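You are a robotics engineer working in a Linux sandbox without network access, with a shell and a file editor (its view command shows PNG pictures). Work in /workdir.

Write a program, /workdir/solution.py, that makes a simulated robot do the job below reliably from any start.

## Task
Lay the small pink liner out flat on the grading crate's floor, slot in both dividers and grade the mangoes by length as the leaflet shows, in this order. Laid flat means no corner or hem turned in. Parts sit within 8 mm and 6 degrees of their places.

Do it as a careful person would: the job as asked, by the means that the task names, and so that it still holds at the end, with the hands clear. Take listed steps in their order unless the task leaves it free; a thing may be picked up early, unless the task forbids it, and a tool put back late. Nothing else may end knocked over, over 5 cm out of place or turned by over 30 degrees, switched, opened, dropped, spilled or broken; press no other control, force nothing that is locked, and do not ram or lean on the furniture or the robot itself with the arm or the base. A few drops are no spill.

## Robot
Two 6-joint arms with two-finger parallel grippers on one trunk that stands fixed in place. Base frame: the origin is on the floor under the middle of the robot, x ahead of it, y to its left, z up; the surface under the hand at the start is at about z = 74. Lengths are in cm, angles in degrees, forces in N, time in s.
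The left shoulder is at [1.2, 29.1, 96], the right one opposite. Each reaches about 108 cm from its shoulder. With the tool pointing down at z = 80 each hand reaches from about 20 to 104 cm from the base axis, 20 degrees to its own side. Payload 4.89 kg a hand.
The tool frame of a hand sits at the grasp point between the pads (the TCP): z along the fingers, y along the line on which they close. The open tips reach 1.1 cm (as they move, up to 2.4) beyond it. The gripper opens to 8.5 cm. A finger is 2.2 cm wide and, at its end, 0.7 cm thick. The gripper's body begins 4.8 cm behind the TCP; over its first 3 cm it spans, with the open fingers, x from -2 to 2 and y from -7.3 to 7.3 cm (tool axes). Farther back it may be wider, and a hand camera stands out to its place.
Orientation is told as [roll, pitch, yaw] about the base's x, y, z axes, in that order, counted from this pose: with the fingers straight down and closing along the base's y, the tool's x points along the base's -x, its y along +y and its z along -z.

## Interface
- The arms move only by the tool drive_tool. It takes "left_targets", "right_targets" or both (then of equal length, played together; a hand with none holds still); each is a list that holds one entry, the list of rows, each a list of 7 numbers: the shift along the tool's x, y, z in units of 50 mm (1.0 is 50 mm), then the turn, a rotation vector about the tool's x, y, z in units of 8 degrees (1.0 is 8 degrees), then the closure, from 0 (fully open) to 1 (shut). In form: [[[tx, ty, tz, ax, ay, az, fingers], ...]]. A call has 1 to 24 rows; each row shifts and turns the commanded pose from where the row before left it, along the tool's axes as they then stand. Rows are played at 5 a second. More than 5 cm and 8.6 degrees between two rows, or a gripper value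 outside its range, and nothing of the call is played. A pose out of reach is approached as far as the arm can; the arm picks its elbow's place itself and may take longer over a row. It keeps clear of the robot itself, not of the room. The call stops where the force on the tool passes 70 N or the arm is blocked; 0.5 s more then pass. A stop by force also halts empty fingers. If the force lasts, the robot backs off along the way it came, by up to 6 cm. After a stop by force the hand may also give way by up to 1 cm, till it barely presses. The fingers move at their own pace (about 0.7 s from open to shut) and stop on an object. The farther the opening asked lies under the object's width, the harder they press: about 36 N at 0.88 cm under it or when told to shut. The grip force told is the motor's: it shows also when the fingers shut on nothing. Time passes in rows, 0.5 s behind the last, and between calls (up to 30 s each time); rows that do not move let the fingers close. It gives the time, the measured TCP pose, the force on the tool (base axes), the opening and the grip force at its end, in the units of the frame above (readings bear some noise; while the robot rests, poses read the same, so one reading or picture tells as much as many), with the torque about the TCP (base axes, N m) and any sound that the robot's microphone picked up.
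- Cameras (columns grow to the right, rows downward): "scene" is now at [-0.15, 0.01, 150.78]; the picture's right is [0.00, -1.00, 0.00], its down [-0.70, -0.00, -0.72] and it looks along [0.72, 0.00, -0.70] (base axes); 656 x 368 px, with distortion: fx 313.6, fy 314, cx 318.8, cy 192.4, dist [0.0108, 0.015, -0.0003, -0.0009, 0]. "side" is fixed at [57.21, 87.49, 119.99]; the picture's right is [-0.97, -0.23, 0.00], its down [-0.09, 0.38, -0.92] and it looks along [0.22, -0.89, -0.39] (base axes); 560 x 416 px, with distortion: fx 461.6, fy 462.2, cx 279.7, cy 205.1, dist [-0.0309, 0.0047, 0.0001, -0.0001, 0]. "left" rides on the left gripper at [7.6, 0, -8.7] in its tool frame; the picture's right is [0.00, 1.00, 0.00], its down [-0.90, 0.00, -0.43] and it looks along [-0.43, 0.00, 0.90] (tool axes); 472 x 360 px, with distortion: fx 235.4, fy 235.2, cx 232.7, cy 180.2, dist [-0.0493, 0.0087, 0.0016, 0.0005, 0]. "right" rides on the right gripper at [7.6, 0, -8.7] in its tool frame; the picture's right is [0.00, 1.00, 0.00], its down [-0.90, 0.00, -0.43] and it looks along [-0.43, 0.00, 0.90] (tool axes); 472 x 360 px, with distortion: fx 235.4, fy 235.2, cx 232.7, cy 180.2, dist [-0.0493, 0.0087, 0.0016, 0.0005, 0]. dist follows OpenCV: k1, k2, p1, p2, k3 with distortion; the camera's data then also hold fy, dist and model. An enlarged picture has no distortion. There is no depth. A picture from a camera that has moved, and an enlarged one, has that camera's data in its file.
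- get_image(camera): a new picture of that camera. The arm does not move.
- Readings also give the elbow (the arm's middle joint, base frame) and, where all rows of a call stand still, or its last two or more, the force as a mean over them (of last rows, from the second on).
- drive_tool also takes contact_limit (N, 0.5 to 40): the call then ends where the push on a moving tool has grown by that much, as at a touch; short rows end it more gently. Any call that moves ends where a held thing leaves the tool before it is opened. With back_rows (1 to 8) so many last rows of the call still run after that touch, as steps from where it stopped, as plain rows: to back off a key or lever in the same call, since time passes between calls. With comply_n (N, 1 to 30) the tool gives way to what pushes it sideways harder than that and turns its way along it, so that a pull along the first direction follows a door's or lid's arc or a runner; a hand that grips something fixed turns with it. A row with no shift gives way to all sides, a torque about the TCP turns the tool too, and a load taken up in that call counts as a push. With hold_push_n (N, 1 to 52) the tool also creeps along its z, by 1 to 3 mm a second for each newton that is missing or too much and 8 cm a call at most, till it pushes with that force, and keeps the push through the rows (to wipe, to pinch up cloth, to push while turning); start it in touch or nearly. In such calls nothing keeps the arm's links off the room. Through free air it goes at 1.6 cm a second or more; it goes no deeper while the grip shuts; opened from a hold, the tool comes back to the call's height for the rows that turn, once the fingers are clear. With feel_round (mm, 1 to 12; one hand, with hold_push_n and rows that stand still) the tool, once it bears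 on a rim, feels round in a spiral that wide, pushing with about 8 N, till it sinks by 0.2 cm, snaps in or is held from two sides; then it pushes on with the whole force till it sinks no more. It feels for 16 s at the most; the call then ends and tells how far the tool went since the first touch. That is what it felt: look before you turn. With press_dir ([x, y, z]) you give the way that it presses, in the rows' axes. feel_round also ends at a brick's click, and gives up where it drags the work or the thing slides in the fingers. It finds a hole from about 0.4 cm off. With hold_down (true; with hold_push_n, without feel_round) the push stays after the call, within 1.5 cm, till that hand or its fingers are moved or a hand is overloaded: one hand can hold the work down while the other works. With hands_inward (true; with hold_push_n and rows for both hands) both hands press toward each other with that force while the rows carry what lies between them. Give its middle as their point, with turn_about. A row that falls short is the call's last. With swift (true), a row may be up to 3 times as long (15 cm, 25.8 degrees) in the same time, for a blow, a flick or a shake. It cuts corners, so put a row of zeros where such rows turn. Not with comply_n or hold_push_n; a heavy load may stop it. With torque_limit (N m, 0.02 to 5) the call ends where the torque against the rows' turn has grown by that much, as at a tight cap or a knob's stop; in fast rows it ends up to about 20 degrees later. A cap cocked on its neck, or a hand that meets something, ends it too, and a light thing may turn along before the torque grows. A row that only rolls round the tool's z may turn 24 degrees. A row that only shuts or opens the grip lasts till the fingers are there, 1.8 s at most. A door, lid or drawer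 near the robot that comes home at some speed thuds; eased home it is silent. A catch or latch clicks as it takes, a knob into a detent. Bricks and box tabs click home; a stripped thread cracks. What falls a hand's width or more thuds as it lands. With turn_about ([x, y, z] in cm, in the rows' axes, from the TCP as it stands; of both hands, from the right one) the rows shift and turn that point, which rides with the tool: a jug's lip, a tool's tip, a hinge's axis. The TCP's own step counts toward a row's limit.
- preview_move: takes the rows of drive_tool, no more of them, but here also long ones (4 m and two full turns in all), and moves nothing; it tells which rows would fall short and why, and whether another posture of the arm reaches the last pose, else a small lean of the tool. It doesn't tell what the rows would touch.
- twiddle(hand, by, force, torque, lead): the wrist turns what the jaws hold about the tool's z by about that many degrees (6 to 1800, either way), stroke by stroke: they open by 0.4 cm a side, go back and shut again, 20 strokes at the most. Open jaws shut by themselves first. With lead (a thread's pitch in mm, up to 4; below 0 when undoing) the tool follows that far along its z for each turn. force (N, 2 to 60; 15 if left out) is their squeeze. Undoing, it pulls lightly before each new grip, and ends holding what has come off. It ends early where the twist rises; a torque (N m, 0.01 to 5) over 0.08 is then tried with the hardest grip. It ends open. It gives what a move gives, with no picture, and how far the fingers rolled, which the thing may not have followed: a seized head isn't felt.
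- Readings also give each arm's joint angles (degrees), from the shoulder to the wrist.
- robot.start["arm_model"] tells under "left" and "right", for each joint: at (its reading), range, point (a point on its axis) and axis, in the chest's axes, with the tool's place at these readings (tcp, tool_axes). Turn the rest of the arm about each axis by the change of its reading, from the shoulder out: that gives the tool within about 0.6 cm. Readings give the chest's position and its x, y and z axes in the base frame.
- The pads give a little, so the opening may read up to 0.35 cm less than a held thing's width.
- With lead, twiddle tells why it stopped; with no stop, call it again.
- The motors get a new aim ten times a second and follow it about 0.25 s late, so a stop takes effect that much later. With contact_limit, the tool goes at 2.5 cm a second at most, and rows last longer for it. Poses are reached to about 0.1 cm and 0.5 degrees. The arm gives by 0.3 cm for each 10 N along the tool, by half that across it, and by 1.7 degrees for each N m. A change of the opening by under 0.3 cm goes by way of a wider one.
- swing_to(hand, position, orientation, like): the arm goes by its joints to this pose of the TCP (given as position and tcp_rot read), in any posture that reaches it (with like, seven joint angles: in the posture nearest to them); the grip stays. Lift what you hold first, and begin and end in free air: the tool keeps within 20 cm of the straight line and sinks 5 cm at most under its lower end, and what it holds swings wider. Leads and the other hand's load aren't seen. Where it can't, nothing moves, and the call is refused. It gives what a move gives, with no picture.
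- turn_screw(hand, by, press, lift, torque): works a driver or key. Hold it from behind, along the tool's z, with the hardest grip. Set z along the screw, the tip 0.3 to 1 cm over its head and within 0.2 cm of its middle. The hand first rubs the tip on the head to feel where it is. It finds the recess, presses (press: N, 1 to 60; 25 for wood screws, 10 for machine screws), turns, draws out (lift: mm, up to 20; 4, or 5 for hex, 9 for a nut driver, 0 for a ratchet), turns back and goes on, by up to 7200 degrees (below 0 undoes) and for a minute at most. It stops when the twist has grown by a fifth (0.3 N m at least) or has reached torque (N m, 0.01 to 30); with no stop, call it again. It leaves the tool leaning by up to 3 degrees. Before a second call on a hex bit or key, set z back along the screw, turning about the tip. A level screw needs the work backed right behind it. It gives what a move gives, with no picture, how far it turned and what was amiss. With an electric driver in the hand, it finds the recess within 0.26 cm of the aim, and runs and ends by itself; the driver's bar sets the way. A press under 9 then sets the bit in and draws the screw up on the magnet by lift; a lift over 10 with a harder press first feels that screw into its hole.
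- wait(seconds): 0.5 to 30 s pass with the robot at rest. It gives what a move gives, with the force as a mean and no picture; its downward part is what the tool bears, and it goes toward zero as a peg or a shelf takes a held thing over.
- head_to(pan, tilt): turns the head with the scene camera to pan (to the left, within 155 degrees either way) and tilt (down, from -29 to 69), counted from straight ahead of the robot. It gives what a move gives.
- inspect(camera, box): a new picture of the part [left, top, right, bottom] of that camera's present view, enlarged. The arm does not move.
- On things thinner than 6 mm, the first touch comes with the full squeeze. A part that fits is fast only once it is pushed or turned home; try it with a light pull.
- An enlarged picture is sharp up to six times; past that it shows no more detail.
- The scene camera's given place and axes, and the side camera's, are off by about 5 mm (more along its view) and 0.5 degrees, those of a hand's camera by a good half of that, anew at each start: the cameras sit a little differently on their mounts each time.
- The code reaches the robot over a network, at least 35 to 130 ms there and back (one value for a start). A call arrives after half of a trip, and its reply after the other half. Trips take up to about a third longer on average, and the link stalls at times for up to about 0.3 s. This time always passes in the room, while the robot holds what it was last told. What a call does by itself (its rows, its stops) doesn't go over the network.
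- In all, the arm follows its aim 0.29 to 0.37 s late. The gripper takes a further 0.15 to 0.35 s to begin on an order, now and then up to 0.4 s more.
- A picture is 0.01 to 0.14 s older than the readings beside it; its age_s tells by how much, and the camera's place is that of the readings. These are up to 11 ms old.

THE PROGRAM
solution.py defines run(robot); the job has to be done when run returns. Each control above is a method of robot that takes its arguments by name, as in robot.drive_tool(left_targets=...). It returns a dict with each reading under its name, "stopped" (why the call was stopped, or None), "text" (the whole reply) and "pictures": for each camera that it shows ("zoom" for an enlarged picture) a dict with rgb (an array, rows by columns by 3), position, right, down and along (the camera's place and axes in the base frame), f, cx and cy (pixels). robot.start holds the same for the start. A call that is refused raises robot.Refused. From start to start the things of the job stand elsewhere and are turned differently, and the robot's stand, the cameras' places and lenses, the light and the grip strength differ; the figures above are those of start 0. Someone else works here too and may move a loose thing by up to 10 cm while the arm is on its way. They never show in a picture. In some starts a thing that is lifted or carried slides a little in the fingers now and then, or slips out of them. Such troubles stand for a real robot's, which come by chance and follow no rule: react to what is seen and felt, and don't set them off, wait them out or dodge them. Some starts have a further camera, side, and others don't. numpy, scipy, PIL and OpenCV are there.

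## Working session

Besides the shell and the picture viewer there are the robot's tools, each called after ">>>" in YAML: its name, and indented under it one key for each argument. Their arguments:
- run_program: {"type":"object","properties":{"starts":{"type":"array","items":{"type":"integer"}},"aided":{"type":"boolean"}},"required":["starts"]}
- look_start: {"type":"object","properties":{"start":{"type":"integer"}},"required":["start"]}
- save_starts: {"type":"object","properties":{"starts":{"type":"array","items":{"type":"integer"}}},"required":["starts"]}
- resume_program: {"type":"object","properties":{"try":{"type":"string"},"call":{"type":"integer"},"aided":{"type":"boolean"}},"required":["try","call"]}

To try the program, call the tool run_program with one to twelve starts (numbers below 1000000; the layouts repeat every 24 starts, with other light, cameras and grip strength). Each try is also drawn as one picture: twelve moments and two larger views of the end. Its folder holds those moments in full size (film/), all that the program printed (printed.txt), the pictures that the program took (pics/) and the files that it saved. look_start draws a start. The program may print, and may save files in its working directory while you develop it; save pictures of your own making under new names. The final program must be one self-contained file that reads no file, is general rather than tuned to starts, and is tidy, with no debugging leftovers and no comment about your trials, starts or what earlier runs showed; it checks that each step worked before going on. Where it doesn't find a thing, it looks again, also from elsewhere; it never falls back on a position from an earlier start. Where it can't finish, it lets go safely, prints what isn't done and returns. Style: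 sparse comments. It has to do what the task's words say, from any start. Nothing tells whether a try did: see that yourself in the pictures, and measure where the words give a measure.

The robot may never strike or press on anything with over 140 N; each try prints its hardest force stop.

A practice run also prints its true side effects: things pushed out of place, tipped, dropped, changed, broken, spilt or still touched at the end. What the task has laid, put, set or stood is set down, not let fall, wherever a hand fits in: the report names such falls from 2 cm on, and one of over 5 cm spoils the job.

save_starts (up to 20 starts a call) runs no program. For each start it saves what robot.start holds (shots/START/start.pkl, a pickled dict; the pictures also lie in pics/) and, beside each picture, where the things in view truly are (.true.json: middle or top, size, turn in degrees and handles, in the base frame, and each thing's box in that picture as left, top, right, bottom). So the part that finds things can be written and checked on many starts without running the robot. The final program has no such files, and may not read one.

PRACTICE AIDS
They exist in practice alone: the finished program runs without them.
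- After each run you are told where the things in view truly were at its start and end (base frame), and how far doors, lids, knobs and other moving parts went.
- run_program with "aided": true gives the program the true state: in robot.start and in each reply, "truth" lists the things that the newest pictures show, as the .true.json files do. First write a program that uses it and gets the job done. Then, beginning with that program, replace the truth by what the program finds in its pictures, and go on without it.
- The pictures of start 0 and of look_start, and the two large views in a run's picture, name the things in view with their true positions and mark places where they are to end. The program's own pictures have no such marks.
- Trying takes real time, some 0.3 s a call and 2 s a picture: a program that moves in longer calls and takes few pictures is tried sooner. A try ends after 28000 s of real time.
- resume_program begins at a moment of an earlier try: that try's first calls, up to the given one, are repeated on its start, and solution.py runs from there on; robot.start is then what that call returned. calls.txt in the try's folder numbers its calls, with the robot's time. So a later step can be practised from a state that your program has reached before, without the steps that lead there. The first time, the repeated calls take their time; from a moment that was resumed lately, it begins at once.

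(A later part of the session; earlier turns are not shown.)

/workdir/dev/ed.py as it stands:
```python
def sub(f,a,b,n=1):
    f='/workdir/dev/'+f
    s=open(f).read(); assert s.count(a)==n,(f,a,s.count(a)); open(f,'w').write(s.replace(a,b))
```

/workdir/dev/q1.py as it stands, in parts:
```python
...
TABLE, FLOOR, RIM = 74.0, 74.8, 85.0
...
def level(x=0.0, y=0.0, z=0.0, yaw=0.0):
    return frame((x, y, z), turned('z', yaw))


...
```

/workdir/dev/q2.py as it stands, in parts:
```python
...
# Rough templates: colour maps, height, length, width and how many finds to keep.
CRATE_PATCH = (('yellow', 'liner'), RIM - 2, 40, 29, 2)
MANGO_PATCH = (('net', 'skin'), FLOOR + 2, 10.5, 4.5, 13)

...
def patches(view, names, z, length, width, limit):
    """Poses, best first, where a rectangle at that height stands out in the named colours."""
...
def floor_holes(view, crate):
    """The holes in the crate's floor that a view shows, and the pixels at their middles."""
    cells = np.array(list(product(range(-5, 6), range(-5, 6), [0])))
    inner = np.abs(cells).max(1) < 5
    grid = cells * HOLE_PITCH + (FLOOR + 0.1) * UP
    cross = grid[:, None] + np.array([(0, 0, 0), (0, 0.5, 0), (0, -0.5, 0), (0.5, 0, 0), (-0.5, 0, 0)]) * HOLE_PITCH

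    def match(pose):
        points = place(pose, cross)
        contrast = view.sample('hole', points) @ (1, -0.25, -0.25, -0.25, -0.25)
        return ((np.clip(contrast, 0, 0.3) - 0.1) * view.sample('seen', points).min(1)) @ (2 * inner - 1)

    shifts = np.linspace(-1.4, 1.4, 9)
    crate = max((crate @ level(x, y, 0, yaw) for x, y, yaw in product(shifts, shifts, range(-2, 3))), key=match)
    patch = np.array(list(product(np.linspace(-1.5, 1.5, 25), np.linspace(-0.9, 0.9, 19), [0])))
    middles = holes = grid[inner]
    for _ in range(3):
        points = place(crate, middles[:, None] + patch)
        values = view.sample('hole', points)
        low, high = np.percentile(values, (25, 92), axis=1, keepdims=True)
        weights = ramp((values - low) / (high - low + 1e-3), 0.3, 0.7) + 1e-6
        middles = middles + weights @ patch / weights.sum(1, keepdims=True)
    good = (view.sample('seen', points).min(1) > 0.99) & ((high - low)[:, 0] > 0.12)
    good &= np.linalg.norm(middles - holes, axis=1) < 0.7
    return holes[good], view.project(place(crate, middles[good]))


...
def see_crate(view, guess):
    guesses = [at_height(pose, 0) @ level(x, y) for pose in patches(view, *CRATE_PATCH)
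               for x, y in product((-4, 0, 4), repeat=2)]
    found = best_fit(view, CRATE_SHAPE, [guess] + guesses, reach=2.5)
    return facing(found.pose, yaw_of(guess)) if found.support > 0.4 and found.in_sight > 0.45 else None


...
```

```bash
cd /workdir; cat dev/q3.py; cat dev/dbg.py dev/build.sh
```

```text
# ---------------------------------------------------------------- the job

def crosswise(crate):
    """Hand yaws that lay the crate's length across the picture."""
    yaw = wrap(yaw_of(crate) + 90, 180)
    return (yaw,) if abs(yaw) < 60 else (yaw, yaw + 180)


class Job:
    def __init__(self, robot):
        self.arms = Arms(robot)
        self.eyes = Eyes(robot, self.arms)
        self.scene = Scene()

    # ---- the crate

    def locate_crate(self, hand, guesses=()):
        """A view from above the crate, and the crate's pose in it."""
        for guess in chain(guesses, self.eyes.sightings(*CRATE_PATCH)):
            for distance in (43, 46):
                view = self.eyes.look(hand, place(at_height(guess, FLOOR), (0, 0, 0)), distance, crosswise(guess))
                found = see_crate(view, at_height(guess, 0))
                if found is not None and agree(found, guess, 3, 10):
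                    return view, found
                guess = guess if found is None else found
        raise Trouble('the crate cannot be found')

    def orient_crate(self, views, crate):
        return max((crate, crate @ level(yaw=180)), key=lambda pose: sum(rib_contrast(view, pose) for view in views))

    def measure_crate(self):
        """Find the empty crate, and set the hand cameras right by the holes in its floor."""
        for distance in (30, 34, 37):
            view, crate = self.locate_crate('right')
            middle, views = place(crate, FLOOR * UP), [('right', view)]
            for hand, yaw, farther in (('right', 75, 0), ('right', -60, 0), ('left', -75, 0), ('left', 0, 6)):
                views.append((hand, self.eyes.look(hand, middle, distance + farther, (yaw,))))
            result = calibrate(views, crate)
            if result:
                crate, self.eyes.mounts = result
                self.scene.crate = self.orient_crate([view for _, view in views], crate)
                return
        raise Trouble("the crate's floor cannot be measured")

    def follow_crate(self, found):
        if not agree(found, self.scene.crate, 0.3, 0.7):
            self.scene.move_crate(facing(found, yaw_of(self.scene.crate)))

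    def check_crate(self, hand='right'):
        view, found = self.locate_crate(hand, [self.scene.crate])
        self.follow_crate(found)
        return view

    # ---- the liner

    def find_liner(self, guesses=()):
        """A view of the liner lying flat on the table, and its pose there."""
        for guess in chain(guesses, self.eyes.sightings(('liner',), TABLE, *LINER, 1)):
            for nearer in (9, 12):
                view = self.eyes.look('left', guess[:3, 3] - (nearer, 0, 0), 29 + nearer)
                sheet = see_flat_liner(view, guess)
                if sheet is not None:
                    return view, facing(sheet, 0)
        raise Trouble('the liner is not found lying flat')

    def slide(self, hand, sheet, goal):
        """Press on the middle of the sheet with both fingertips and slide it to the goal."""
        arms, yaw = self.arms, wrap(yaw_of(sheet), 90)
        on_sheet = tool(sheet[:3, 3], yaw=yaw)
        if not arms.travel(hand, shifted(on_sheet, 10 * UP), FULL_OPENING):
            return
        there = fit(self.eyes.view(hand), LINER_SHAPE, sheet, 2.5)
        if there.support < 0.2 or apart(there.pose, sheet) > 1.5:
            return
        if arms.touch(hand, on_sheet, 2) < 2:
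            end = tool((*goal[:2, 3], arms.pose(hand)[2, 3]), yaw=yaw + wrap(yaw_of(goal) - yaw_of(sheet)))
            arms.move(hand, (None, None, 2), (end, None, 4), (None, None, 2), step=1.0, turn=3, hold_push_n=3)
        arms.back_out(hand, 4)

    def scoop(self, sheet):
        """Take the hem that overhangs the table between the pads and lift the sheet; True if it hangs there."""
        arms, hem = self.arms, sheet @ level(-LINER[0] / 2)

        def jaws(x, z, tilt=47):
            return hem @ tool((x, 0, z), -tilt, 0, 90)

        closing = [(jaws(4 - 2.3 * k, 1 + 1.6 * k), 7 * (1 - k)) for k in np.linspace(0.1, 1, 10)]
        if (arms.travel('left', jaws(2, 14, 20), 7.0) and arms.move('left', jaws(0.2, 6), jaws(0.2, 1))
                and arms.move('left', jaws(4, 1), step=1.0) and arms.move('left', *closing, (None, 0, 3))
                and arms.holds('left') and arms.move('left', jaws(4, 12), jaws(10, 24, 40), jaws(16, 44, 35), step=2.0)):
            return arms.holds('left')
        arms.grip('left', 7.0, 3)
        arms.move('left', shifted(arms.pose('left'), (-5, 0, 3)), step=2.0)
        return False

    def pick_up_liner(self):
        edge, known = None, []
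        for _ in range(7):
            view, sheet = self.find_liner(known)
            known = [sheet]
            edge = see_table_edge(view, sheet) if edge is None else edge
            if edge is None:
                known = [sheet @ level(-4)]
                continue
            overhanging = edge @ level(LINER[0] / 2 - 6.0, local(edge, sheet[:3, 3])[1])
            if not agree(sheet, overhanging, 1.0, 5):
                self.slide('left', sheet, overhanging)
                known = [overhanging @ level(3)]
            elif self.scoop(sheet):
                return
        raise Trouble('the liner cannot be picked up')

    def spread_liner(self):
        """Land the hanging sheet's free end at the crate's far end and lay it down backward."""
        arms = self.arms
        lane = facing(at_height(self.scene.crate, FLOOR), -45)

        def over(x, z, tilt, y=0.0):
            return lane @ tool((x, y, z), -tilt, 0, 90)

        arms.make_room('left')
        if arms.move('left', over(-9, 43, 37, -1), (None, None, 3), step=2.0, turn=4):
            arms.move('left', over(-4, 35.5, 37, -1), over(0, 30.5, 37, -1), over(-8, 28, 40, -1),
                      over(-14, 24, 44, -0.5), over(-15.5, 19, 50), over(-11.8, 12.8, 55), step=1.2)
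        arms.move('left', (over(-11.8, 12.8, 48), 2.5, 3), (over(-11.8, 12.8, 30), 6.0, 4),
                  (over(-12.2, 13, 0), FULL_OPENING), (None, None, 2), over(-12.2, 18, 0), step=1.0, turn=4)

    def centre_liner(self):
        for shift, turn in ((0.3, 1.0), (0.4, 1.5), (0.5, 2.0), (0.6, 3.0)):
            view = self.check_crate()
            goal = at_height(self.scene.crate, FLOOR)
            sheet = see_flat_liner(view, goal)
            if sheet is not None and agree(sheet, goal, shift, turn):
                return True
            if sheet is not None:
                self.slide('right', sheet, goal)
        return False

    def lay_liner(self):
        self.measure_crate()
        self.pick_up_liner()
        self.check_crate()
        self.spread_liner()
        if not self.centre_liner():
            raise Trouble('the liner does not lie flat in the crate')

    # ---- the dividers

    def find_spare_dividers(self):
        scene = self.scene
        wanted = len(SLOTS) - len(scene.slotted)
        for guess in chain(scene.spare[:1], self.eyes.sightings(('divider',), IN_HOLDER, 22, 6, 3)):
            if scene.in_crate(guess):
                continue
            for aside in (4, -7, 7):
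                found = see_spare_dividers(self.eyes.look('left', guess[:3, 3] + (0, aside, 0), 34), scene)
                if len(found) >= wanted:
                    scene.spare = sorted(found[:wanted], key=lambda pose: apart(pose, scene.crate))
                    return
        raise Trouble('a divider cannot be found standing')

    def see_grasp(self, hand, grasp):
        """How the divider really sits in the hand, as the other hand's camera shows it."""
        expected = self.arms.pose(hand) @ np.linalg.inv(grasp)
        guesses = [expected @ level(x, 0, z) for x, z in product((0, -3, 3), (0, -2))]
        for distance, slant in ((32, 0.6), (36, 1.0), (28, 0.8)):
            view = self.eyes.look_sideways(OTHER[hand], expected[:3, 3], distance, slant)
            found = best_fit(view, DIVIDER_SHAPE, guesses, reach=2.0, free=(0, 2, 4))
            if found.support > 0.4:
                return np.linalg.inv(found.pose) @ self.arms.pose(hand)
        return grasp

    def take_divider(self, source, hop):
        arms, hand, taking = self.arms, hop.hand, source @ hop.grasp
        arms.make_room(hand)
        if not arms.travel(hand, shifted(taking, 5 * UP), DIVIDER_OPENING):
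            return False
        if arms.touch(hand, taking, 5, step=1.0) < 0.6:
            arms.grip(hand, 0)
            if arms.holds(hand) and arms.move(hand, at_height(source, CLEAR) @ hop.grasp, step=1.5):
                return True
            arms.grip(hand, DIVIDER_OPENING)
        arms.back_out(hand)
        return False

    def insert_divider(self, hop, slot):
        """Lower the held divider into its slot and let go just above its seat: pressing would shift the liner."""
        arms, hand, grasp = self.arms, hop.hand, hop.grasp
        for tries_left in reversed(range(4)):
            goal = facing(self.scene.slot(slot), yaw_of(hop.goal))
            above = at_height(goal, CLEAR)
            shown = facing(level(*above[:3, 3]), yaw_of(arms.pose(hand) @ np.linalg.inv(grasp)))
            arms.travel(hand, (above if abs(wrap(yaw_of(above), 180)) < 30 else shown) @ grasp, step=3)
            if not arms.holds(hand):
                break
            grasp = self.see_grasp(hand, grasp)
            arms.travel(hand, above @ grasp, step=3)
            if arms.touch(hand, shifted(goal, 0.25 * UP) @ grasp, 4) < 0.4 or not arms.holds(hand) or not tries_left:
                break
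            arms.move(hand, at_height(arms.pose(hand), (above @ grasp)[2, 3] + 2), step=1.5)
            self.check_crate(OTHER[hand])
            arms.make_room(hand)
        arms.grip(hand, DIVIDER_OPENING)
        arms.back_out(hand, 8)

    def slot_dividers(self):
        scene = self.scene
        far, near = sorted(SLOTS, key=lambda x: -apart(scene.slot(x), level(*SHOULDER['left'])))
        for _ in range(7):
            view = self.check_crate()
            scene.slotted = [x for x in SLOTS if slot_filled(view, scene.slot(x))]
            if len(scene.slotted) == len(SLOTS):
                scene.spare = []
                return
            if near in scene.slotted:
                source, slot, scene.slotted = scene.slot(near), far, []
                hop = divider_hop(scene, 'right', source, slot)
            else:
                self.find_spare_dividers()
                source, slot = scene.spare.pop(0), far
                hop = divider_hop(scene, 'left', source, slot)
                # Where the far slot is beyond the left arm, the right one takes the divider on from the near slot.
                if far in scene.slotted or hop.value < -1.7:
                    slot, hop = near, divider_hop(scene, 'left', source, near)
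            if not np.isfinite(hop.value):
                raise Trouble('a divider or its slot is out of reach')
            if self.take_divider(source, hop):
                self.insert_divider(hop, slot)
        raise Trouble('a divider does not go into its slot')

    # ---- the mangoes

    def note_mangoes(self, view):
        scene = self.scene
        seen = see_mangoes(view, scene)
        scene.mangoes = seen + [mango for mango in scene.mangoes if not plain_to_see(view, mango, scene)
                                and all(apart(mango.pose, other.pose) > 3.5 for other in seen)]

    def look_into_bay(self, grade):
        scene, yaw = self.scene, yaw_of(self.scene.crate)
        view = self.eyes.look('right', scene.berth(grade, 0)[:3, 3], 28, (yaw, yaw + 180))
        rim = fit(view, CRATE_SHAPE, scene.crate, 1.0)
        if rim.support < 0.25 or not agree(rim.pose, scene.crate, 0.5, 1.2):
            self.check_crate()
            yaw = yaw_of(scene.crate)
            view = self.eyes.look('right', scene.berth(grade, 0)[:3, 3], 28, (yaw, yaw + 180))
        self.note_mangoes(view)

    def look_at(self, pose, distance=28):
        if self.scene.in_crate(pose):
            self.look_into_bay(min(GRADES, key=lambda grade: apart(pose, self.scene.berth(grade, 0))))
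        else:
            hand, target = 'right' if pose[1, 3] < 15 else 'left', at_height(pose, FLOOR + 2)[:3, 3]
            self.note_mangoes(self.eyes.look(hand, target, distance, (0, 150, -150)))

    def find_mangoes(self, likely=()):
        """Look at the likely places, then wherever something netted shows, till all mangoes are known."""
        scene = self.scene
        guesses = chain(likely, self.eyes.sightings(*MANGO_PATCH))
        while any(len(scene.of(grade)) < len(ROWS) for grade in GRADES):
            guess = next(guesses, None)
            if guess is None:
                raise Trouble('a mango cannot be found')
            misgraded = any(len(scene.of(grade)) > len(ROWS) for grade in GRADES)
            if misgraded or all(apart(guess, mango.pose) > 4 for mango in scene.mangoes):
                self.look_at(guess, 32)

    def take_mango(self, mango, hop, opening):
        arms, hand, taking = self.arms, hop.hand, mango.pose @ hop.grasp
        arms.make_room(hand)
        if not arms.travel(hand, shifted(taking, 9 * way_out(taking)), opening):
            return False
        there = fit(self.eyes.view(hand), mango_shape(mango.grade, mango.side), mango.pose)
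        if there.support < 0.2 or not agree(there.pose, mango.pose, 0.9, 12):
            return False
        if arms.touch(hand, taking, 4, step=1.0) < 0.5 and arms.grip_softly(hand, mango.grade.width):
            return True
        self.release(hand, opening)
        return False

    def release(self, hand, opening):
        self.arms.grip(hand, opening, 5)
        self.arms.back_out(hand)

    def set_down(self, hand, putting):
        """Carry the held mango to a tool pose; False if it is lost or meets something on the way down."""
        arms, here = self.arms, self.arms.pose(hand)
        if apart(here, putting) < 5 and abs(here[2, 3] - putting[2, 3]) < 1 and here[:3, 0] @ putting[:3, 0] > 0.95:
            there = arms.move(hand, shifted(here, UP), shifted(putting, UP), step=1.0)
        else:
            there = arms.move(hand, shifted(here, 3 * UP), step=1.5) and arms.travel(hand, raised(hand, putting), step=3)
        return there and arms.holds(hand) and arms.touch(hand, shifted(putting, -0.1 * UP), 5) < 1.2

    def carry_mango(self, mango, hop, planner):
        """True if the mango was let go at the hop's goal; if that is blocked, it is put back."""
        arms, hand, source = self.arms, hop.hand, mango.pose
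        if not self.take_mango(mango, hop, planner.opening(source)):
            return False
        for goal in (hop.goal, source):
            if arms.holds(hand) and self.set_down(hand, goal @ hop.grasp):
                self.release(hand, planner.opening(goal))
                mango.pose = goal
                return goal is hop.goal
        arms.let_go(hand)
        return False

    def fill_bay(self, grade):
        scene, setbacks = self.scene, 0
        for _ in range(16):
            moves = next_moves(scene, grade)
            if not moves:
                return
            mango, row = max(moves, key=lambda move: MangoPlanner(scene, move[0], setbacks).plan(move[1]).value)
            likely = [mango.pose]
            if not scene.in_crate(mango.pose):
                self.look_at(mango.pose)
                mango = next((other for other in scene.of(grade) if apart(other.pose, mango.pose) < 2), None)
            if mango:
                planner = MangoPlanner(scene, mango, setbacks)
                hop = planner.plan(row)
                if not np.isfinite(hop.value):
                    raise Trouble(f'a {grade.name} mango cannot be gripped or brought to its place')
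                setbacks = 0 if self.carry_mango(mango, hop, planner) else setbacks + 1
                likely.insert(0, self.arms.pose(hop.hand))
                if setbacks:
                    self.check_crate()
                self.look_at(mango.pose)
            self.find_mangoes(likely)
        raise Trouble(f'the {grade.name} mangoes do not come to lie in their places')

    def grade_mangoes(self):
        scene = self.scene
        self.find_mangoes()
        between = {tuple((a.pose[:2, 3] + b.pose[:2, 3]) / 2) for a, b in product(scene.mangoes, repeat=2)}
        scene.spots = [spot for spot in sorted(between) if reachable('right', tool((*spot, CLEAR)))]
        for grade in GRADES:
            self.fill_bay(grade)
        for grade in GRADES:
            self.look_into_bay(grade)
            self.find_mangoes()
            self.fill_bay(grade)


def run(robot):
    job = Job(robot)
    steps = [('laying the liner', job.lay_liner), ('slotting in the dividers', job.slot_dividers),
             ('grading the mangoes', job.grade_mangoes)]
    try:
        while steps:
            steps[0][1]()
            steps.pop(0)
    except (Trouble, robot.Refused) as trouble:
        print(f'Not done: {", ".join(name for name, _ in steps)} ({trouble}).')
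    for hand in SHOULDER:
        job.arms.let_go(hand)
    for hand in SHOULDER:
        job.arms.rest(hand)


import pickle, builtins, sys, functools, time as _time
_LOG = open('log.txt', 'w', buffering=1)
_S = dict(log=[], truth=[], t=0.0, job=None, n=0, calls=0)
def L(*a): builtins.print('%5.0f' % _S['t'], *a, file=_LOG)
def _p(P): return 'None' if P is None else '(%.2f %.2f %.1f %.1f)' % (*P[:3, 3], yaw_of(P))
def _true(name, near=None):
    out = []
    for t in _S['truth']:
        if name not in t['name']: continue
        if 'own_corners' in t:
            K = np.array(t['own_corners']); d = K[1] + K[2] - K[0] - K[3]
            out.append((level(*K.mean(0), np.degrees(np.arctan2(d[1], d[0]))), 'z%.1f open%.2f' % (t['top_z'], t['lies_open'])))
        elif 'top' in t: out.append((level(*t['top'][:2], 0, t['yaw']), ''))
        else: out.append((level(*t['centre'], t['yaw']), t['name'][:3] + ' t%d' % t['tilt']))
    return min(out, key=lambda o: apart(o[0], near)) if out else None
def _err(name, P, period=180):
    o = None if P is None else _true(name, P)
    if o is None: return _p(P)
    return _p(P) + ' err[%.2f %.2f %.2f %.1f] %s' % (*local(o[0], P[:3, 3]), wrap(yaw_of(P) - yaw_of(o[0]), period), o[1])
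class _Robot:
    def __init__(s, r): s.r = r; s.start = r.start; s.Refused = r.Refused
    def __getattr__(s, name):
        def call(**k):
            r = getattr(s.r, name)(**k); _S['calls'] += 1
            _S['t'] = r.get('time_s', _S['t'])
            if name == 'drive_tool' and (r['stopped'] or 'reach' in r['text'] or 'body' in r['text']):
                h = 'left' if 'left_targets' in k else 'right'
                L('  !', h, 'call', _S['calls'], sys._getframe(2).f_code.co_name, repr(r['stopped'])[:110], '' if r['stopped'] else r['text'][:160].replace('\n', ' '), r[h + '_position'], r[h + '_force'])
            if name == 'get_image':
                _S['truth'] = r.get('truth', []); _S['n'] += 1; a = _S['job'].arms
                f = sys._getframe(2)
                while f.f_code.co_name in ('view', 'view_from', 'look', 'inner'): f = f.f_back
                _S['log'].append(dict(tag=f.f_code.co_name, camera=k['camera'], truth=_S['truth'], call=_S['calls'], tools={h: a.pose(h) for h in SHOULDER}, widths={h: a.width(h) for h in SHOULDER},
                                      mounts=dict(_S['job'].eyes.mounts), scene=pickle.dumps(dict(crate=_S['job'].scene.crate, slotted=_S['job'].scene.slotted, mangoes=[(m.grade.name, m.pose, m.side) for m in _S['job'].scene.mangoes]))))
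            return r
        return call
def _wrap(owner, name, show):
    f = owner[name] if isinstance(owner, dict) else getattr(owner, name)
    def inner(*a, **k):
        r = f(*a, **k)
        try: L('c%d p%d' % (_S['calls'], _S['n'] - 1), name, show(r, *a))
        except Exception as x: L(name, 'LOGFAIL', repr(x))
        return r
    if isinstance(owner, dict): owner[name] = inner
    else: setattr(owner, name, inner)
_G = globals(); _fits = []
_bf = best_fit
def best_fit(*a, **k):
    r = _bf(*a, **k); _fits.append(r); del _fits[:-1]; return r
_f0 = fit
def fit(*a, **k):
    r = _f0(*a, **k); who = sys._getframe(1).f_code.co_name
    if who in ('slide', 'take_mango', 'look_into_bay'): L('  fit', who, 'sup %.2f seen %.2f shift %.2f turn %.1f' % (r.support, r.in_sight, apart(r.pose, a[2]), wrap(yaw_of(r.pose) - yaw_of(a[2]))))
    return r
_sup = lambda: 'sup %.2f seen %.2f' % (_fits[-1].support, _fits[-1].in_sight)
_wrap(_G, 'see_crate', lambda r, *a: _err('floor', r) + ' ' + _sup())
_wrap(_G, 'floor_holes', lambda r, *a: len(r[0]))
_wrap(_G, 'calibrate', lambda r, *a: r and _err('floor', r[0]))
_wrap(Job, 'orient_crate', lambda r, *a: _err('floor', r, 360))
_wrap(_G, 'see_flat_liner', lambda r, *a: _err('liner', r) + ' ' + _sup())
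_wrap(_G, 'see_table_edge', lambda r, *a: _p(r))
_wrap(Job, 'scoop', lambda r, j, *a: (r, j.arms.width('left')))
_wrap(_G, 'see_spare_dividers', lambda r, *a: [_err('divider', p) for p in r])
_wrap(_G, 'slot_filled', lambda r, v, s: (bool(r), _err('divider', s)))
_wrap(_G, 'divider_hop', lambda r, s, h, src, x: (h, x, round(float(r.value), 2)))
_wrap(Job, 'take_divider', lambda r, j, s, hop: (r, j.arms.width(hop.hand)))
_wrap(Job, 'see_grasp', lambda r, j, h, g: _err('divider', j.arms.pose(h) @ np.linalg.inv(r)) + ' change %s ' % (np.linalg.inv(r)[:3, 3] - np.linalg.inv(g)[:3, 3]).round(2) + _sup())
_wrap(Arms, 'touch', lambda r, a, h, *x: '%s left %.2f F %s' % (sys._getframe(2).f_code.co_name, r, a.state[h + '_force']))
_wrap(Arms, 'grip_softly', lambda r, a, h, w: (r, 'w %.2f of %.1f' % (a.width(h), w), a.squeeze(h)))
def _m(m, sc):
    s = m.grade.name[:3] + ('' if m.side > 0 else '~')
    o = _true('mango', m.pose)
    e = '' if o is None else ' e[%.1f %.1f %.0f %s]' % (*local(o[0], m.pose[:3, 3])[:2], wrap(yaw_of(m.pose) - yaw_of(o[0])), o[1] if o[1][:3] != m.grade.name[:3] else o[1][4:])
    if sc.in_crate(m.pose): return s + '<%.2f %.2f %.1f>' % (local(sc.crate, m.pose[:3, 3])[0] - m.grade.bay, local(sc.crate, m.pose[:3, 3])[1], wrap(yaw_of(m.pose) - yaw_of(sc.crate))) + e
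    return s + '(%.0f %.0f)' % tuple(m.pose[:2, 3]) + e
_wrap(_G, 'see_mangoes', lambda r, v, sc: ' '.join(_m(m, sc) for m in r))
_cm = Job.carry_mango
def _carry(j, m, hop, planner):
    L('CARRY', m.grade.name, _p(m.pose), '->', _p(hop.goal), hop.hand, '%.2f' % hop.value, Rotation.from_matrix(hop.grasp[:3, :3] @ DOWN).as_euler('yxz', degrees=True).round(), 'call', _S['calls'])
    r = _cm(j, m, hop, planner)
    if not r: L('CARRY FAILED')
    return r
Job.carry_mango = _carry
_ji = Job.__init__
def _init(j, r): _ji(j, r); _S['job'] = j
Job.__init__ = _init
_run = run
def run(robot):
    try: _run(_Robot(robot))
    finally:
        L('END')
        try:
            r = robot.get_image(camera='scene'); _S['log'].append(dict(tag='end', camera='scene', truth=r.get('truth', []), tools={}, widths={}))
        finally: pickle.dump(_S['log'], open('log.pkl', 'wb'))
#!/bin/bash
cd /workdir
if [ "$1" = final ]; then cat dev/q1.py dev/q2.py dev/q3.py > solution.py; else cat dev/q1.py dev/q2.py dev/q3.py dev/dbg.py $2 > solution.py; fi
python3 -m py_compile solution.py && wc -l solution.py
```

```bash
cd /workdir; cat dev/vt.py dev/t_all2.py dev/t_x.py dev/ed.py dev/lg.py; ls runs | tail -40
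```

```text
import sys, time; sys.path.insert(0,'/workdir/dev')
from ds import *
import glob, os
src = open('/workdir/dev/q1.py').read() + open('/workdir/dev/q2.py').read() + open('/workdir/dev/q3.py').read()
exec(compile(src, 'src', 'exec'))
def mkview(e, mounts=None):
    p = load(e['file']); cam = e['camera']
    v = View(p, mounts[cam] if mounts and cam in mounts else np.eye(4))
    if cam in SHOULDER: v.hide_hand(e['tools'][cam], e['widths'][cam])
    v.rgb = cv2.undistort(p['rgb'], v.lens, np.array(p.get('dist', [0] * 5), float)); v.e = e
    return v
def tcrate(truth):
    t = [t for t in truth if t['name'] == "grading crate's floor"]
    return level(*t[0]['top'][:2], 0, t[0]['yaw']) if t else None
def draw(v, items, sc=2, name=None, rot=True):
    im = v.rgb.copy() if name is None else np.dstack([v.maps[name] * 255] * 3).astype(np.uint8)
    im[v.maps['seen'] < 0.5] = im[v.maps['seen'] < 0.5] // 2 + np.array([0, 0, 100], np.uint8)
    im = cv2.resize(im, None, fx=sc, fy=sc, interpolation=cv2.INTER_CUBIC)
    for pts, col in items:
        h = cv2.convexHull((v.project(pts) * sc + (sc - 1) / 2) * 16).astype(np.int32)
        cv2.polylines(im, [h], True, col, 1, cv2.LINE_AA, 4)
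    return im[::-1, ::-1].copy() if rot and v.e['camera'] != 'scene' else im
RUNS = ['/workdir/runs/023_start%d' % s for s in (1, 6, 7, 11, 13, 19, 2, 4, 9, 16)]
import sys; sys.path.insert(0,'dev')
from vt import *
np.set_printoptions(linewidth=200,suppress=True)
M=pickle.load(open('dev/mounts.pkl','rb'))
_ls=least_squares
def least_squares(*a):
    r=_ls(*a); print('  p90 %.2f'%np.percentile(np.abs(r.fun),90),end=' '); return r
for r in RUNS[:6]:
    E=entries(r); m=M[os.path.basename(r)]
    V=[(e['camera'],mkview(e)) for e in E if e['tag']=='cal']; C=tcrate(E[2]['truth']); t=time.time()
    res=calibrate(V,C@level(.4,-.4,0,.7)); print(r[-2:],res and local(C,res[0][:3,3]).round(2),[len(floor_holes(v,C)[0]) for _,v in V],'%.1fs'%(time.time()-t))
    out=[]; sc=Scene(C)
    for e in E:
        tag=e['tag']
        if tag not in('liner','slid','crate','holder','bay','survey'): continue
        v=mkview(e,m); t=time.time()
        if tag in('liner','slid'):
            s=see_flat_liner(v,level(78,35,TABLE)); ed=see_table_edge(v,s); out.append('%s %s'%(s[:2,3].round(1),ed is not None and ed[0,3].round(1)))
        if tag=='crate':
            c=see_crate(v,C@level(5,3)); sc.slotted=[x for x in SLOTS if slot_filled(v,sc.slot(x))]
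            n=sum(abs(t['centre'][2]-79.5)<.25 for t in e['truth'] if t['name']=='crate divider')
            out.append('c%s %d/%d'%(c is not None,len(sc.slotted),n))
        if tag=='holder': out.append('H%d'%len(see_spare_dividers(v,sc)))
        if tag in('bay','survey'):
            sc.crate=tcrate(e['truth']) if tcrate(e['truth']) is not None else sc.crate
            ms=see_mangoes(v,sc); TM=[Mango([g for g in GRADES if t['name'].startswith(g.name)][0],level(*t['centre'],t['yaw'])) for t in e['truth'] if 'mango' in t['name'] and 'centre' in t]
            out.append('%s%d/%d'%(tag[0],sum(any(a.grade is b.grade and agree(a.pose,b.pose,.5,5) for b in TM) for a in ms),sum(plain_to_see(v,b,sc) for b in TM))+('' if all(any(a.grade is b.grade and agree(a.pose,b.pose,.5,5) for b in TM) for a in ms) else '!'))
            if tag=='bay': f=fit(v,CRATE_SHAPE,sc.crate,1.0); out[-1]+='(%.2f)'%f.support
    print('   ',' '.join(out))
import sys; sys.path.insert(0,'dev')
from vt import *
import vt
np.set_printoptions(linewidth=200,suppress=True)
M=pickle.load(open('dev/mounts.pkl','rb'))
for r in RUNS[:6]:
    E=entries(r); m=M[os.path.basename(r)]; out=[]
    for e in E:
        if e['tag'] not in('crate','scene'): continue
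        v=mkview(e,m); C=tcrate(e['truth']); sc=Scene(C)
        P=patches(v,*CRATE_PATCH); out.append(str([round(apart(p,C)) for p in P]))
        if e['tag']=='scene': continue
        c=see_crate(v,C@level(8,5)); out.append('N' if c is None else '%.2f'%apart(c,C))
        for x in SLOTS:
            points = [[(x, y, DIVIDER[2] / 2) for y in np.linspace(-3.5, 3.5, 71)] for x in np.linspace(-5, 5, 21)]
            b=v.sample('hole',place(sc.slot(x),points)); be=np.minimum(np.percentile(b[:, :30], 80, axis=1), np.percentile(b[:, 41:], 80, axis=1))
            there=any(apart(level(*t['centre']),sc.slot(x))<1 for t in e['truth'] if t['name']=='crate divider')
            out.append('%s%.2f'%('+' if there else '-',np.median(be-b[:,30:41].min(1))))
    print(r[-2:],*out)
print([[round(apart(p,level(*start_truth(s)['grading crate'][0]['centre']))) for p in patches(View(load(f'shots/{s}/pics/000_scene.png')),*CRATE_PATCH)] for s in range(24) if 'grading crate' in start_truth(s)])
E=entries(RUNS[0]); e=[e for e in E if e['tag']=='cal'][1]; v=mkview(e); C=tcrate(e['truth'])
h=v.maps['hole']; v.maps['h']=ramp(h,*np.percentile(h,(1,80)))
save('dev/m.png',np.hstack([draw(v,[],1),draw(v,[],1,'h')]))
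for g in (C,C@level(.4,-.4,0,.7),C@level(-.4,.4,0,-.7)): print(len(floor_holes(v,g)[0]))
def sub(f,a,b,n=1):
    f='/workdir/dev/'+f
    s=open(f).read(); assert s.count(a)==n,(f,a,s.count(a)); open(f,'w').write(s.replace(a,b))
import pickle,glob,json,cv2,numpy as np
def entries(run):
    L=pickle.load(open(run+'/log.pkl','rb'))
    F=sorted(f for f in glob.glob(run+'/pics/*.png') if '/000_' not in f)
    for l,f in zip(L,F): l['file']=f
    return L
def pic(l):
    p=json.load(open(l['file'][:-4]+'.json')); p['rgb']=cv2.imread(l['file'])[...,::-1].copy(); return p
019_start4
020_start0
020_start13
020_start16
020_start6
020_start7
020_start9
021_start0
021_start13
021_start16
021_start6
021_start7
021_start9
022_start0
022_start13
022_start16
022_start6
022_start7
022_start9
023_start1
023_start11
023_start13
023_start16
023_start19
023_start2
023_start4
023_start6
023_start7
023_start9
024_start0
024_start10
024_start18
024_start20
025_start0
025_start10
025_start20
026_start13
027_start6
028_start6
029_start6
```

```bash
cd /workdir/dev; python3 - <<'E'
from ed import sub
sub('q2.py', """    shifts = np.linspace(-1.4, 1.4, 9)
    crate = max((crate @ level(x, y, 0, yaw) for x, y, yaw in product(shifts, shifts, range(-2, 3))), key=match)
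""", """    shifts = product(np.linspace(-1.2, 1.2, 7), np.linspace(-1.0, 1.0, 9), range(-2, 3))
    crate = max((crate @ level(x, y, 0, yaw) for x, y, yaw in shifts), key=match)
""")
sub('q2.py', "CRATE_PATCH = (('yellow', 'liner'), RIM - 2, 40, 29, 2)\n", "CRATE_PATCH = (('yellow',), RIM - 2, 40, 29, 2)\nLINED_CRATE_PATCH = (('yellow', 'liner'), RIM - 2, 40, 29, 2)\n")
sub('q2.py', "for pose in patches(view, *CRATE_PATCH)\n", "for pose in patches(view, *LINED_CRATE_PATCH)\n")
E
cd ..; timeout 500 python3 dev/t_all2.py; python3 dev/t_x.py | tail -5
```

```text
t1 [-0.12 -0.06  0.  ] [81, 50, 59, 35, 79] 1.5s
    [79.8 30.6] 59.1 [69.2 30.7] 58.9 cTrue 0/0 cTrue 0/0 H2 cTrue 0/0 cTrue 1/1 cTrue 2/2 s6/6 s6/6 s3/3 b1/1(0.89) b2/2(0.86) b3/3(0.82) b1/1(0.66) b1/1(0.65) b2/2(0.64) b3/3(0.70) b1/1(0.82) b2/2(0.82) b3/3(0.93) cTrue 1/2
t6 [-0.05  0.04  0.  ] [81, 60, 60, 57, 81] 1.0s
    [85.  35.6] 64.0 [74.4 35.7] 63.9 cTrue 0/0 cTrue 0/0 H1 cTrue 0/0 cTrue 1/1 cTrue 2/2 s7/7 s5/5 s1/1 b1/1(0.70) b2/2(0.67) b3/3(0.69) b3/3(0.71) b1/1(0.63) b1/1(0.64) b1/1(0.64) b2/2(0.72) b3/3(0.70) b1/1(0.91) b2/2(0.90)
t7 [-0.08  0.04  0.  ] [67, 62, 60, 60, 81] 0.8s
    [79.9 30.6] 59.0 [69.  30.6] 58.9 cTrue 0/0 cTrue 0/0 H1 cTrue 0/0 cTrue 1/1 cTrue 2/2 s7/7 s5/5 s2/2 b1/1(0.68) b2/2(0.68) b2/2(0.68) b3/3(0.68)
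11 [ 0.02 -0.05  0.  ] [81, 57, 61, 61, 81] 0.8s
    [84.9 35.5] 63.9 [74.3 35.5] 64.0 cTrue 0/0 cTrue 0/0 H2 cTrue 0/0 cTrue 1/1 cTrue 2/2 s7/7 s5/5 s3/3 b1/1(0.74)
13 [-0.01  0.04  0.  ] [81, 55, 38, 60, 81] 1.1s
    [80.  30.7] 59.2 [69.5 30.7] 59.0 cTrue 0/0 cTrue 0/0 H1 cTrue 0/0 cTrue 1/1 cTrue 1/1 cTrue 2/2 s7/7 s6/6 s3/3 b1/1(0.62) b1/2(0.64) b2/2(0.64) b3/3(0.70) b1/4!(0.83) b2/5!(0.81) b2/5(0.83) b3/6(0.91) b3/6(0.92)
19 [-0.02 -0.    0.  ] [81, 59, 61, 61, 81] 0.9s
    [79.9 30.5] 59.0 [69.4 30.5] 58.9 cTrue 0/0 cTrue 0/0 H2 cTrue 0/0 cTrue 1/1 cTrue 2/2 s7/7 s6/6 s3/3 b1/1(0.75) b2/2(0.79) b3/3(0.78)
19 [5] [9] 0.10 -0.03 -0.02 [4] 0.12 -0.00 -0.02 [9] 0.06 --0.01 -0.03 [4] 0.11 -0.02 +1.78 [2] 0.06 +1.78 +1.74
[[4, 13], [4, 13], [5], [7], [6], [6], [4, 21], [5, 12], [4, 12], [4, 13], [5], [5], [13], [5], [8, 13], [6], [4], [4]]
50
58
52
```

```bash
cd /workdir; dev/build.sh
```

```text
1320 solution.py
```

>>> run_program:
  starts: [0]
  aided: true

```text
start 0: the program ran to its end; ended at 961 s after 368 calls; force stops 0; side effects: none; picture: runs/030_start0/film.png
truly, at the start (base frame, cm): small pink liner middle [80.0, 40.5, 74.1], its own corners [[63.9, 29.5, 74.0], [96.8, 30.7, 74.0], [96.1, 51.5, 74.0], [63.1, 50.4, 74.0]], 100% lying open; grading crate's floor top [79.0, -3.0, 74.8], turned -90.0 degrees; crate divider middle [88.2, 25.7, 79.1], turned -6.0 degrees; crate divider middle [87.8, 22.1, 79.1], turned -6.0 degrees; long netted mango middle [69.4, -30.0, 76.5], turned 7.0 degrees; long netted mango middle [96.4, -39.7, 76.5], turned 174.0 degrees; long netted mango middle [80.7, -50.7, 76.5], turned -21.0 degrees; medium netted mango middle [84.3, -30.4, 76.3], turned -176.0 degrees; medium netted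 mango middle [68.1, -39.0, 76.3], turned -3.0 degrees; medium netted mango middle [98.2, -51.1, 76.3], turned 7.0 degrees; short netted mango middle [105.5, -20.4, 76.1], turned 14.0 degrees; short netted mango middle [80.2, -39.7, 76.1], turned 180.0 degrees; short netted mango middle [65.8, -50.4, 76.1], turned 164.0 degrees; grading crate middle [79.0, -3.0, 79.5], turned -90.0 degrees
truly, at the end (base frame, cm): small pink liner middle [79.0, -3.0, 74.8], its own corners [[68.5, 13.5, 74.8], [68.5, -19.5, 74.9], [89.5, -19.4, 74.8], [89.5, 13.6, 74.8]], 100% lying open; grading crate's floor top [79.1, -3.0, 74.8], turned -90.0 degrees; crate divider middle [79.2, 1.0, 79.5], turned 0.0 degrees; crate divider middle [79.1, -10.8, 79.5], turned 0.0 degrees; long netted mango middle [79.2, 8.0, 77.3], turned -90.0 degrees; long netted mango middle [71.7, 8.1, 77.3], turned -91.0 degrees; long netted mango middle [86.6, 8.1, 77.3], turned -89.0 degrees; medium netted mango middle [71.6, -4.8, 77.1], turned -90.0 degrees; medium netted mango middle [86.4, -5.1, 77.1], turned -89.0 degrees; medium netted mango middle [79.2, -5.1, 77.1], turned -90.0 degrees; short netted mango middle [79.1, -16.0, 76.9], turned -90.0 degrees; short netted mango middle [86.7, -15.7, 76.9], turned -90.0 degrees; short netted mango middle [71.5, -15.7, 76.9], turned -88.0 degrees
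```

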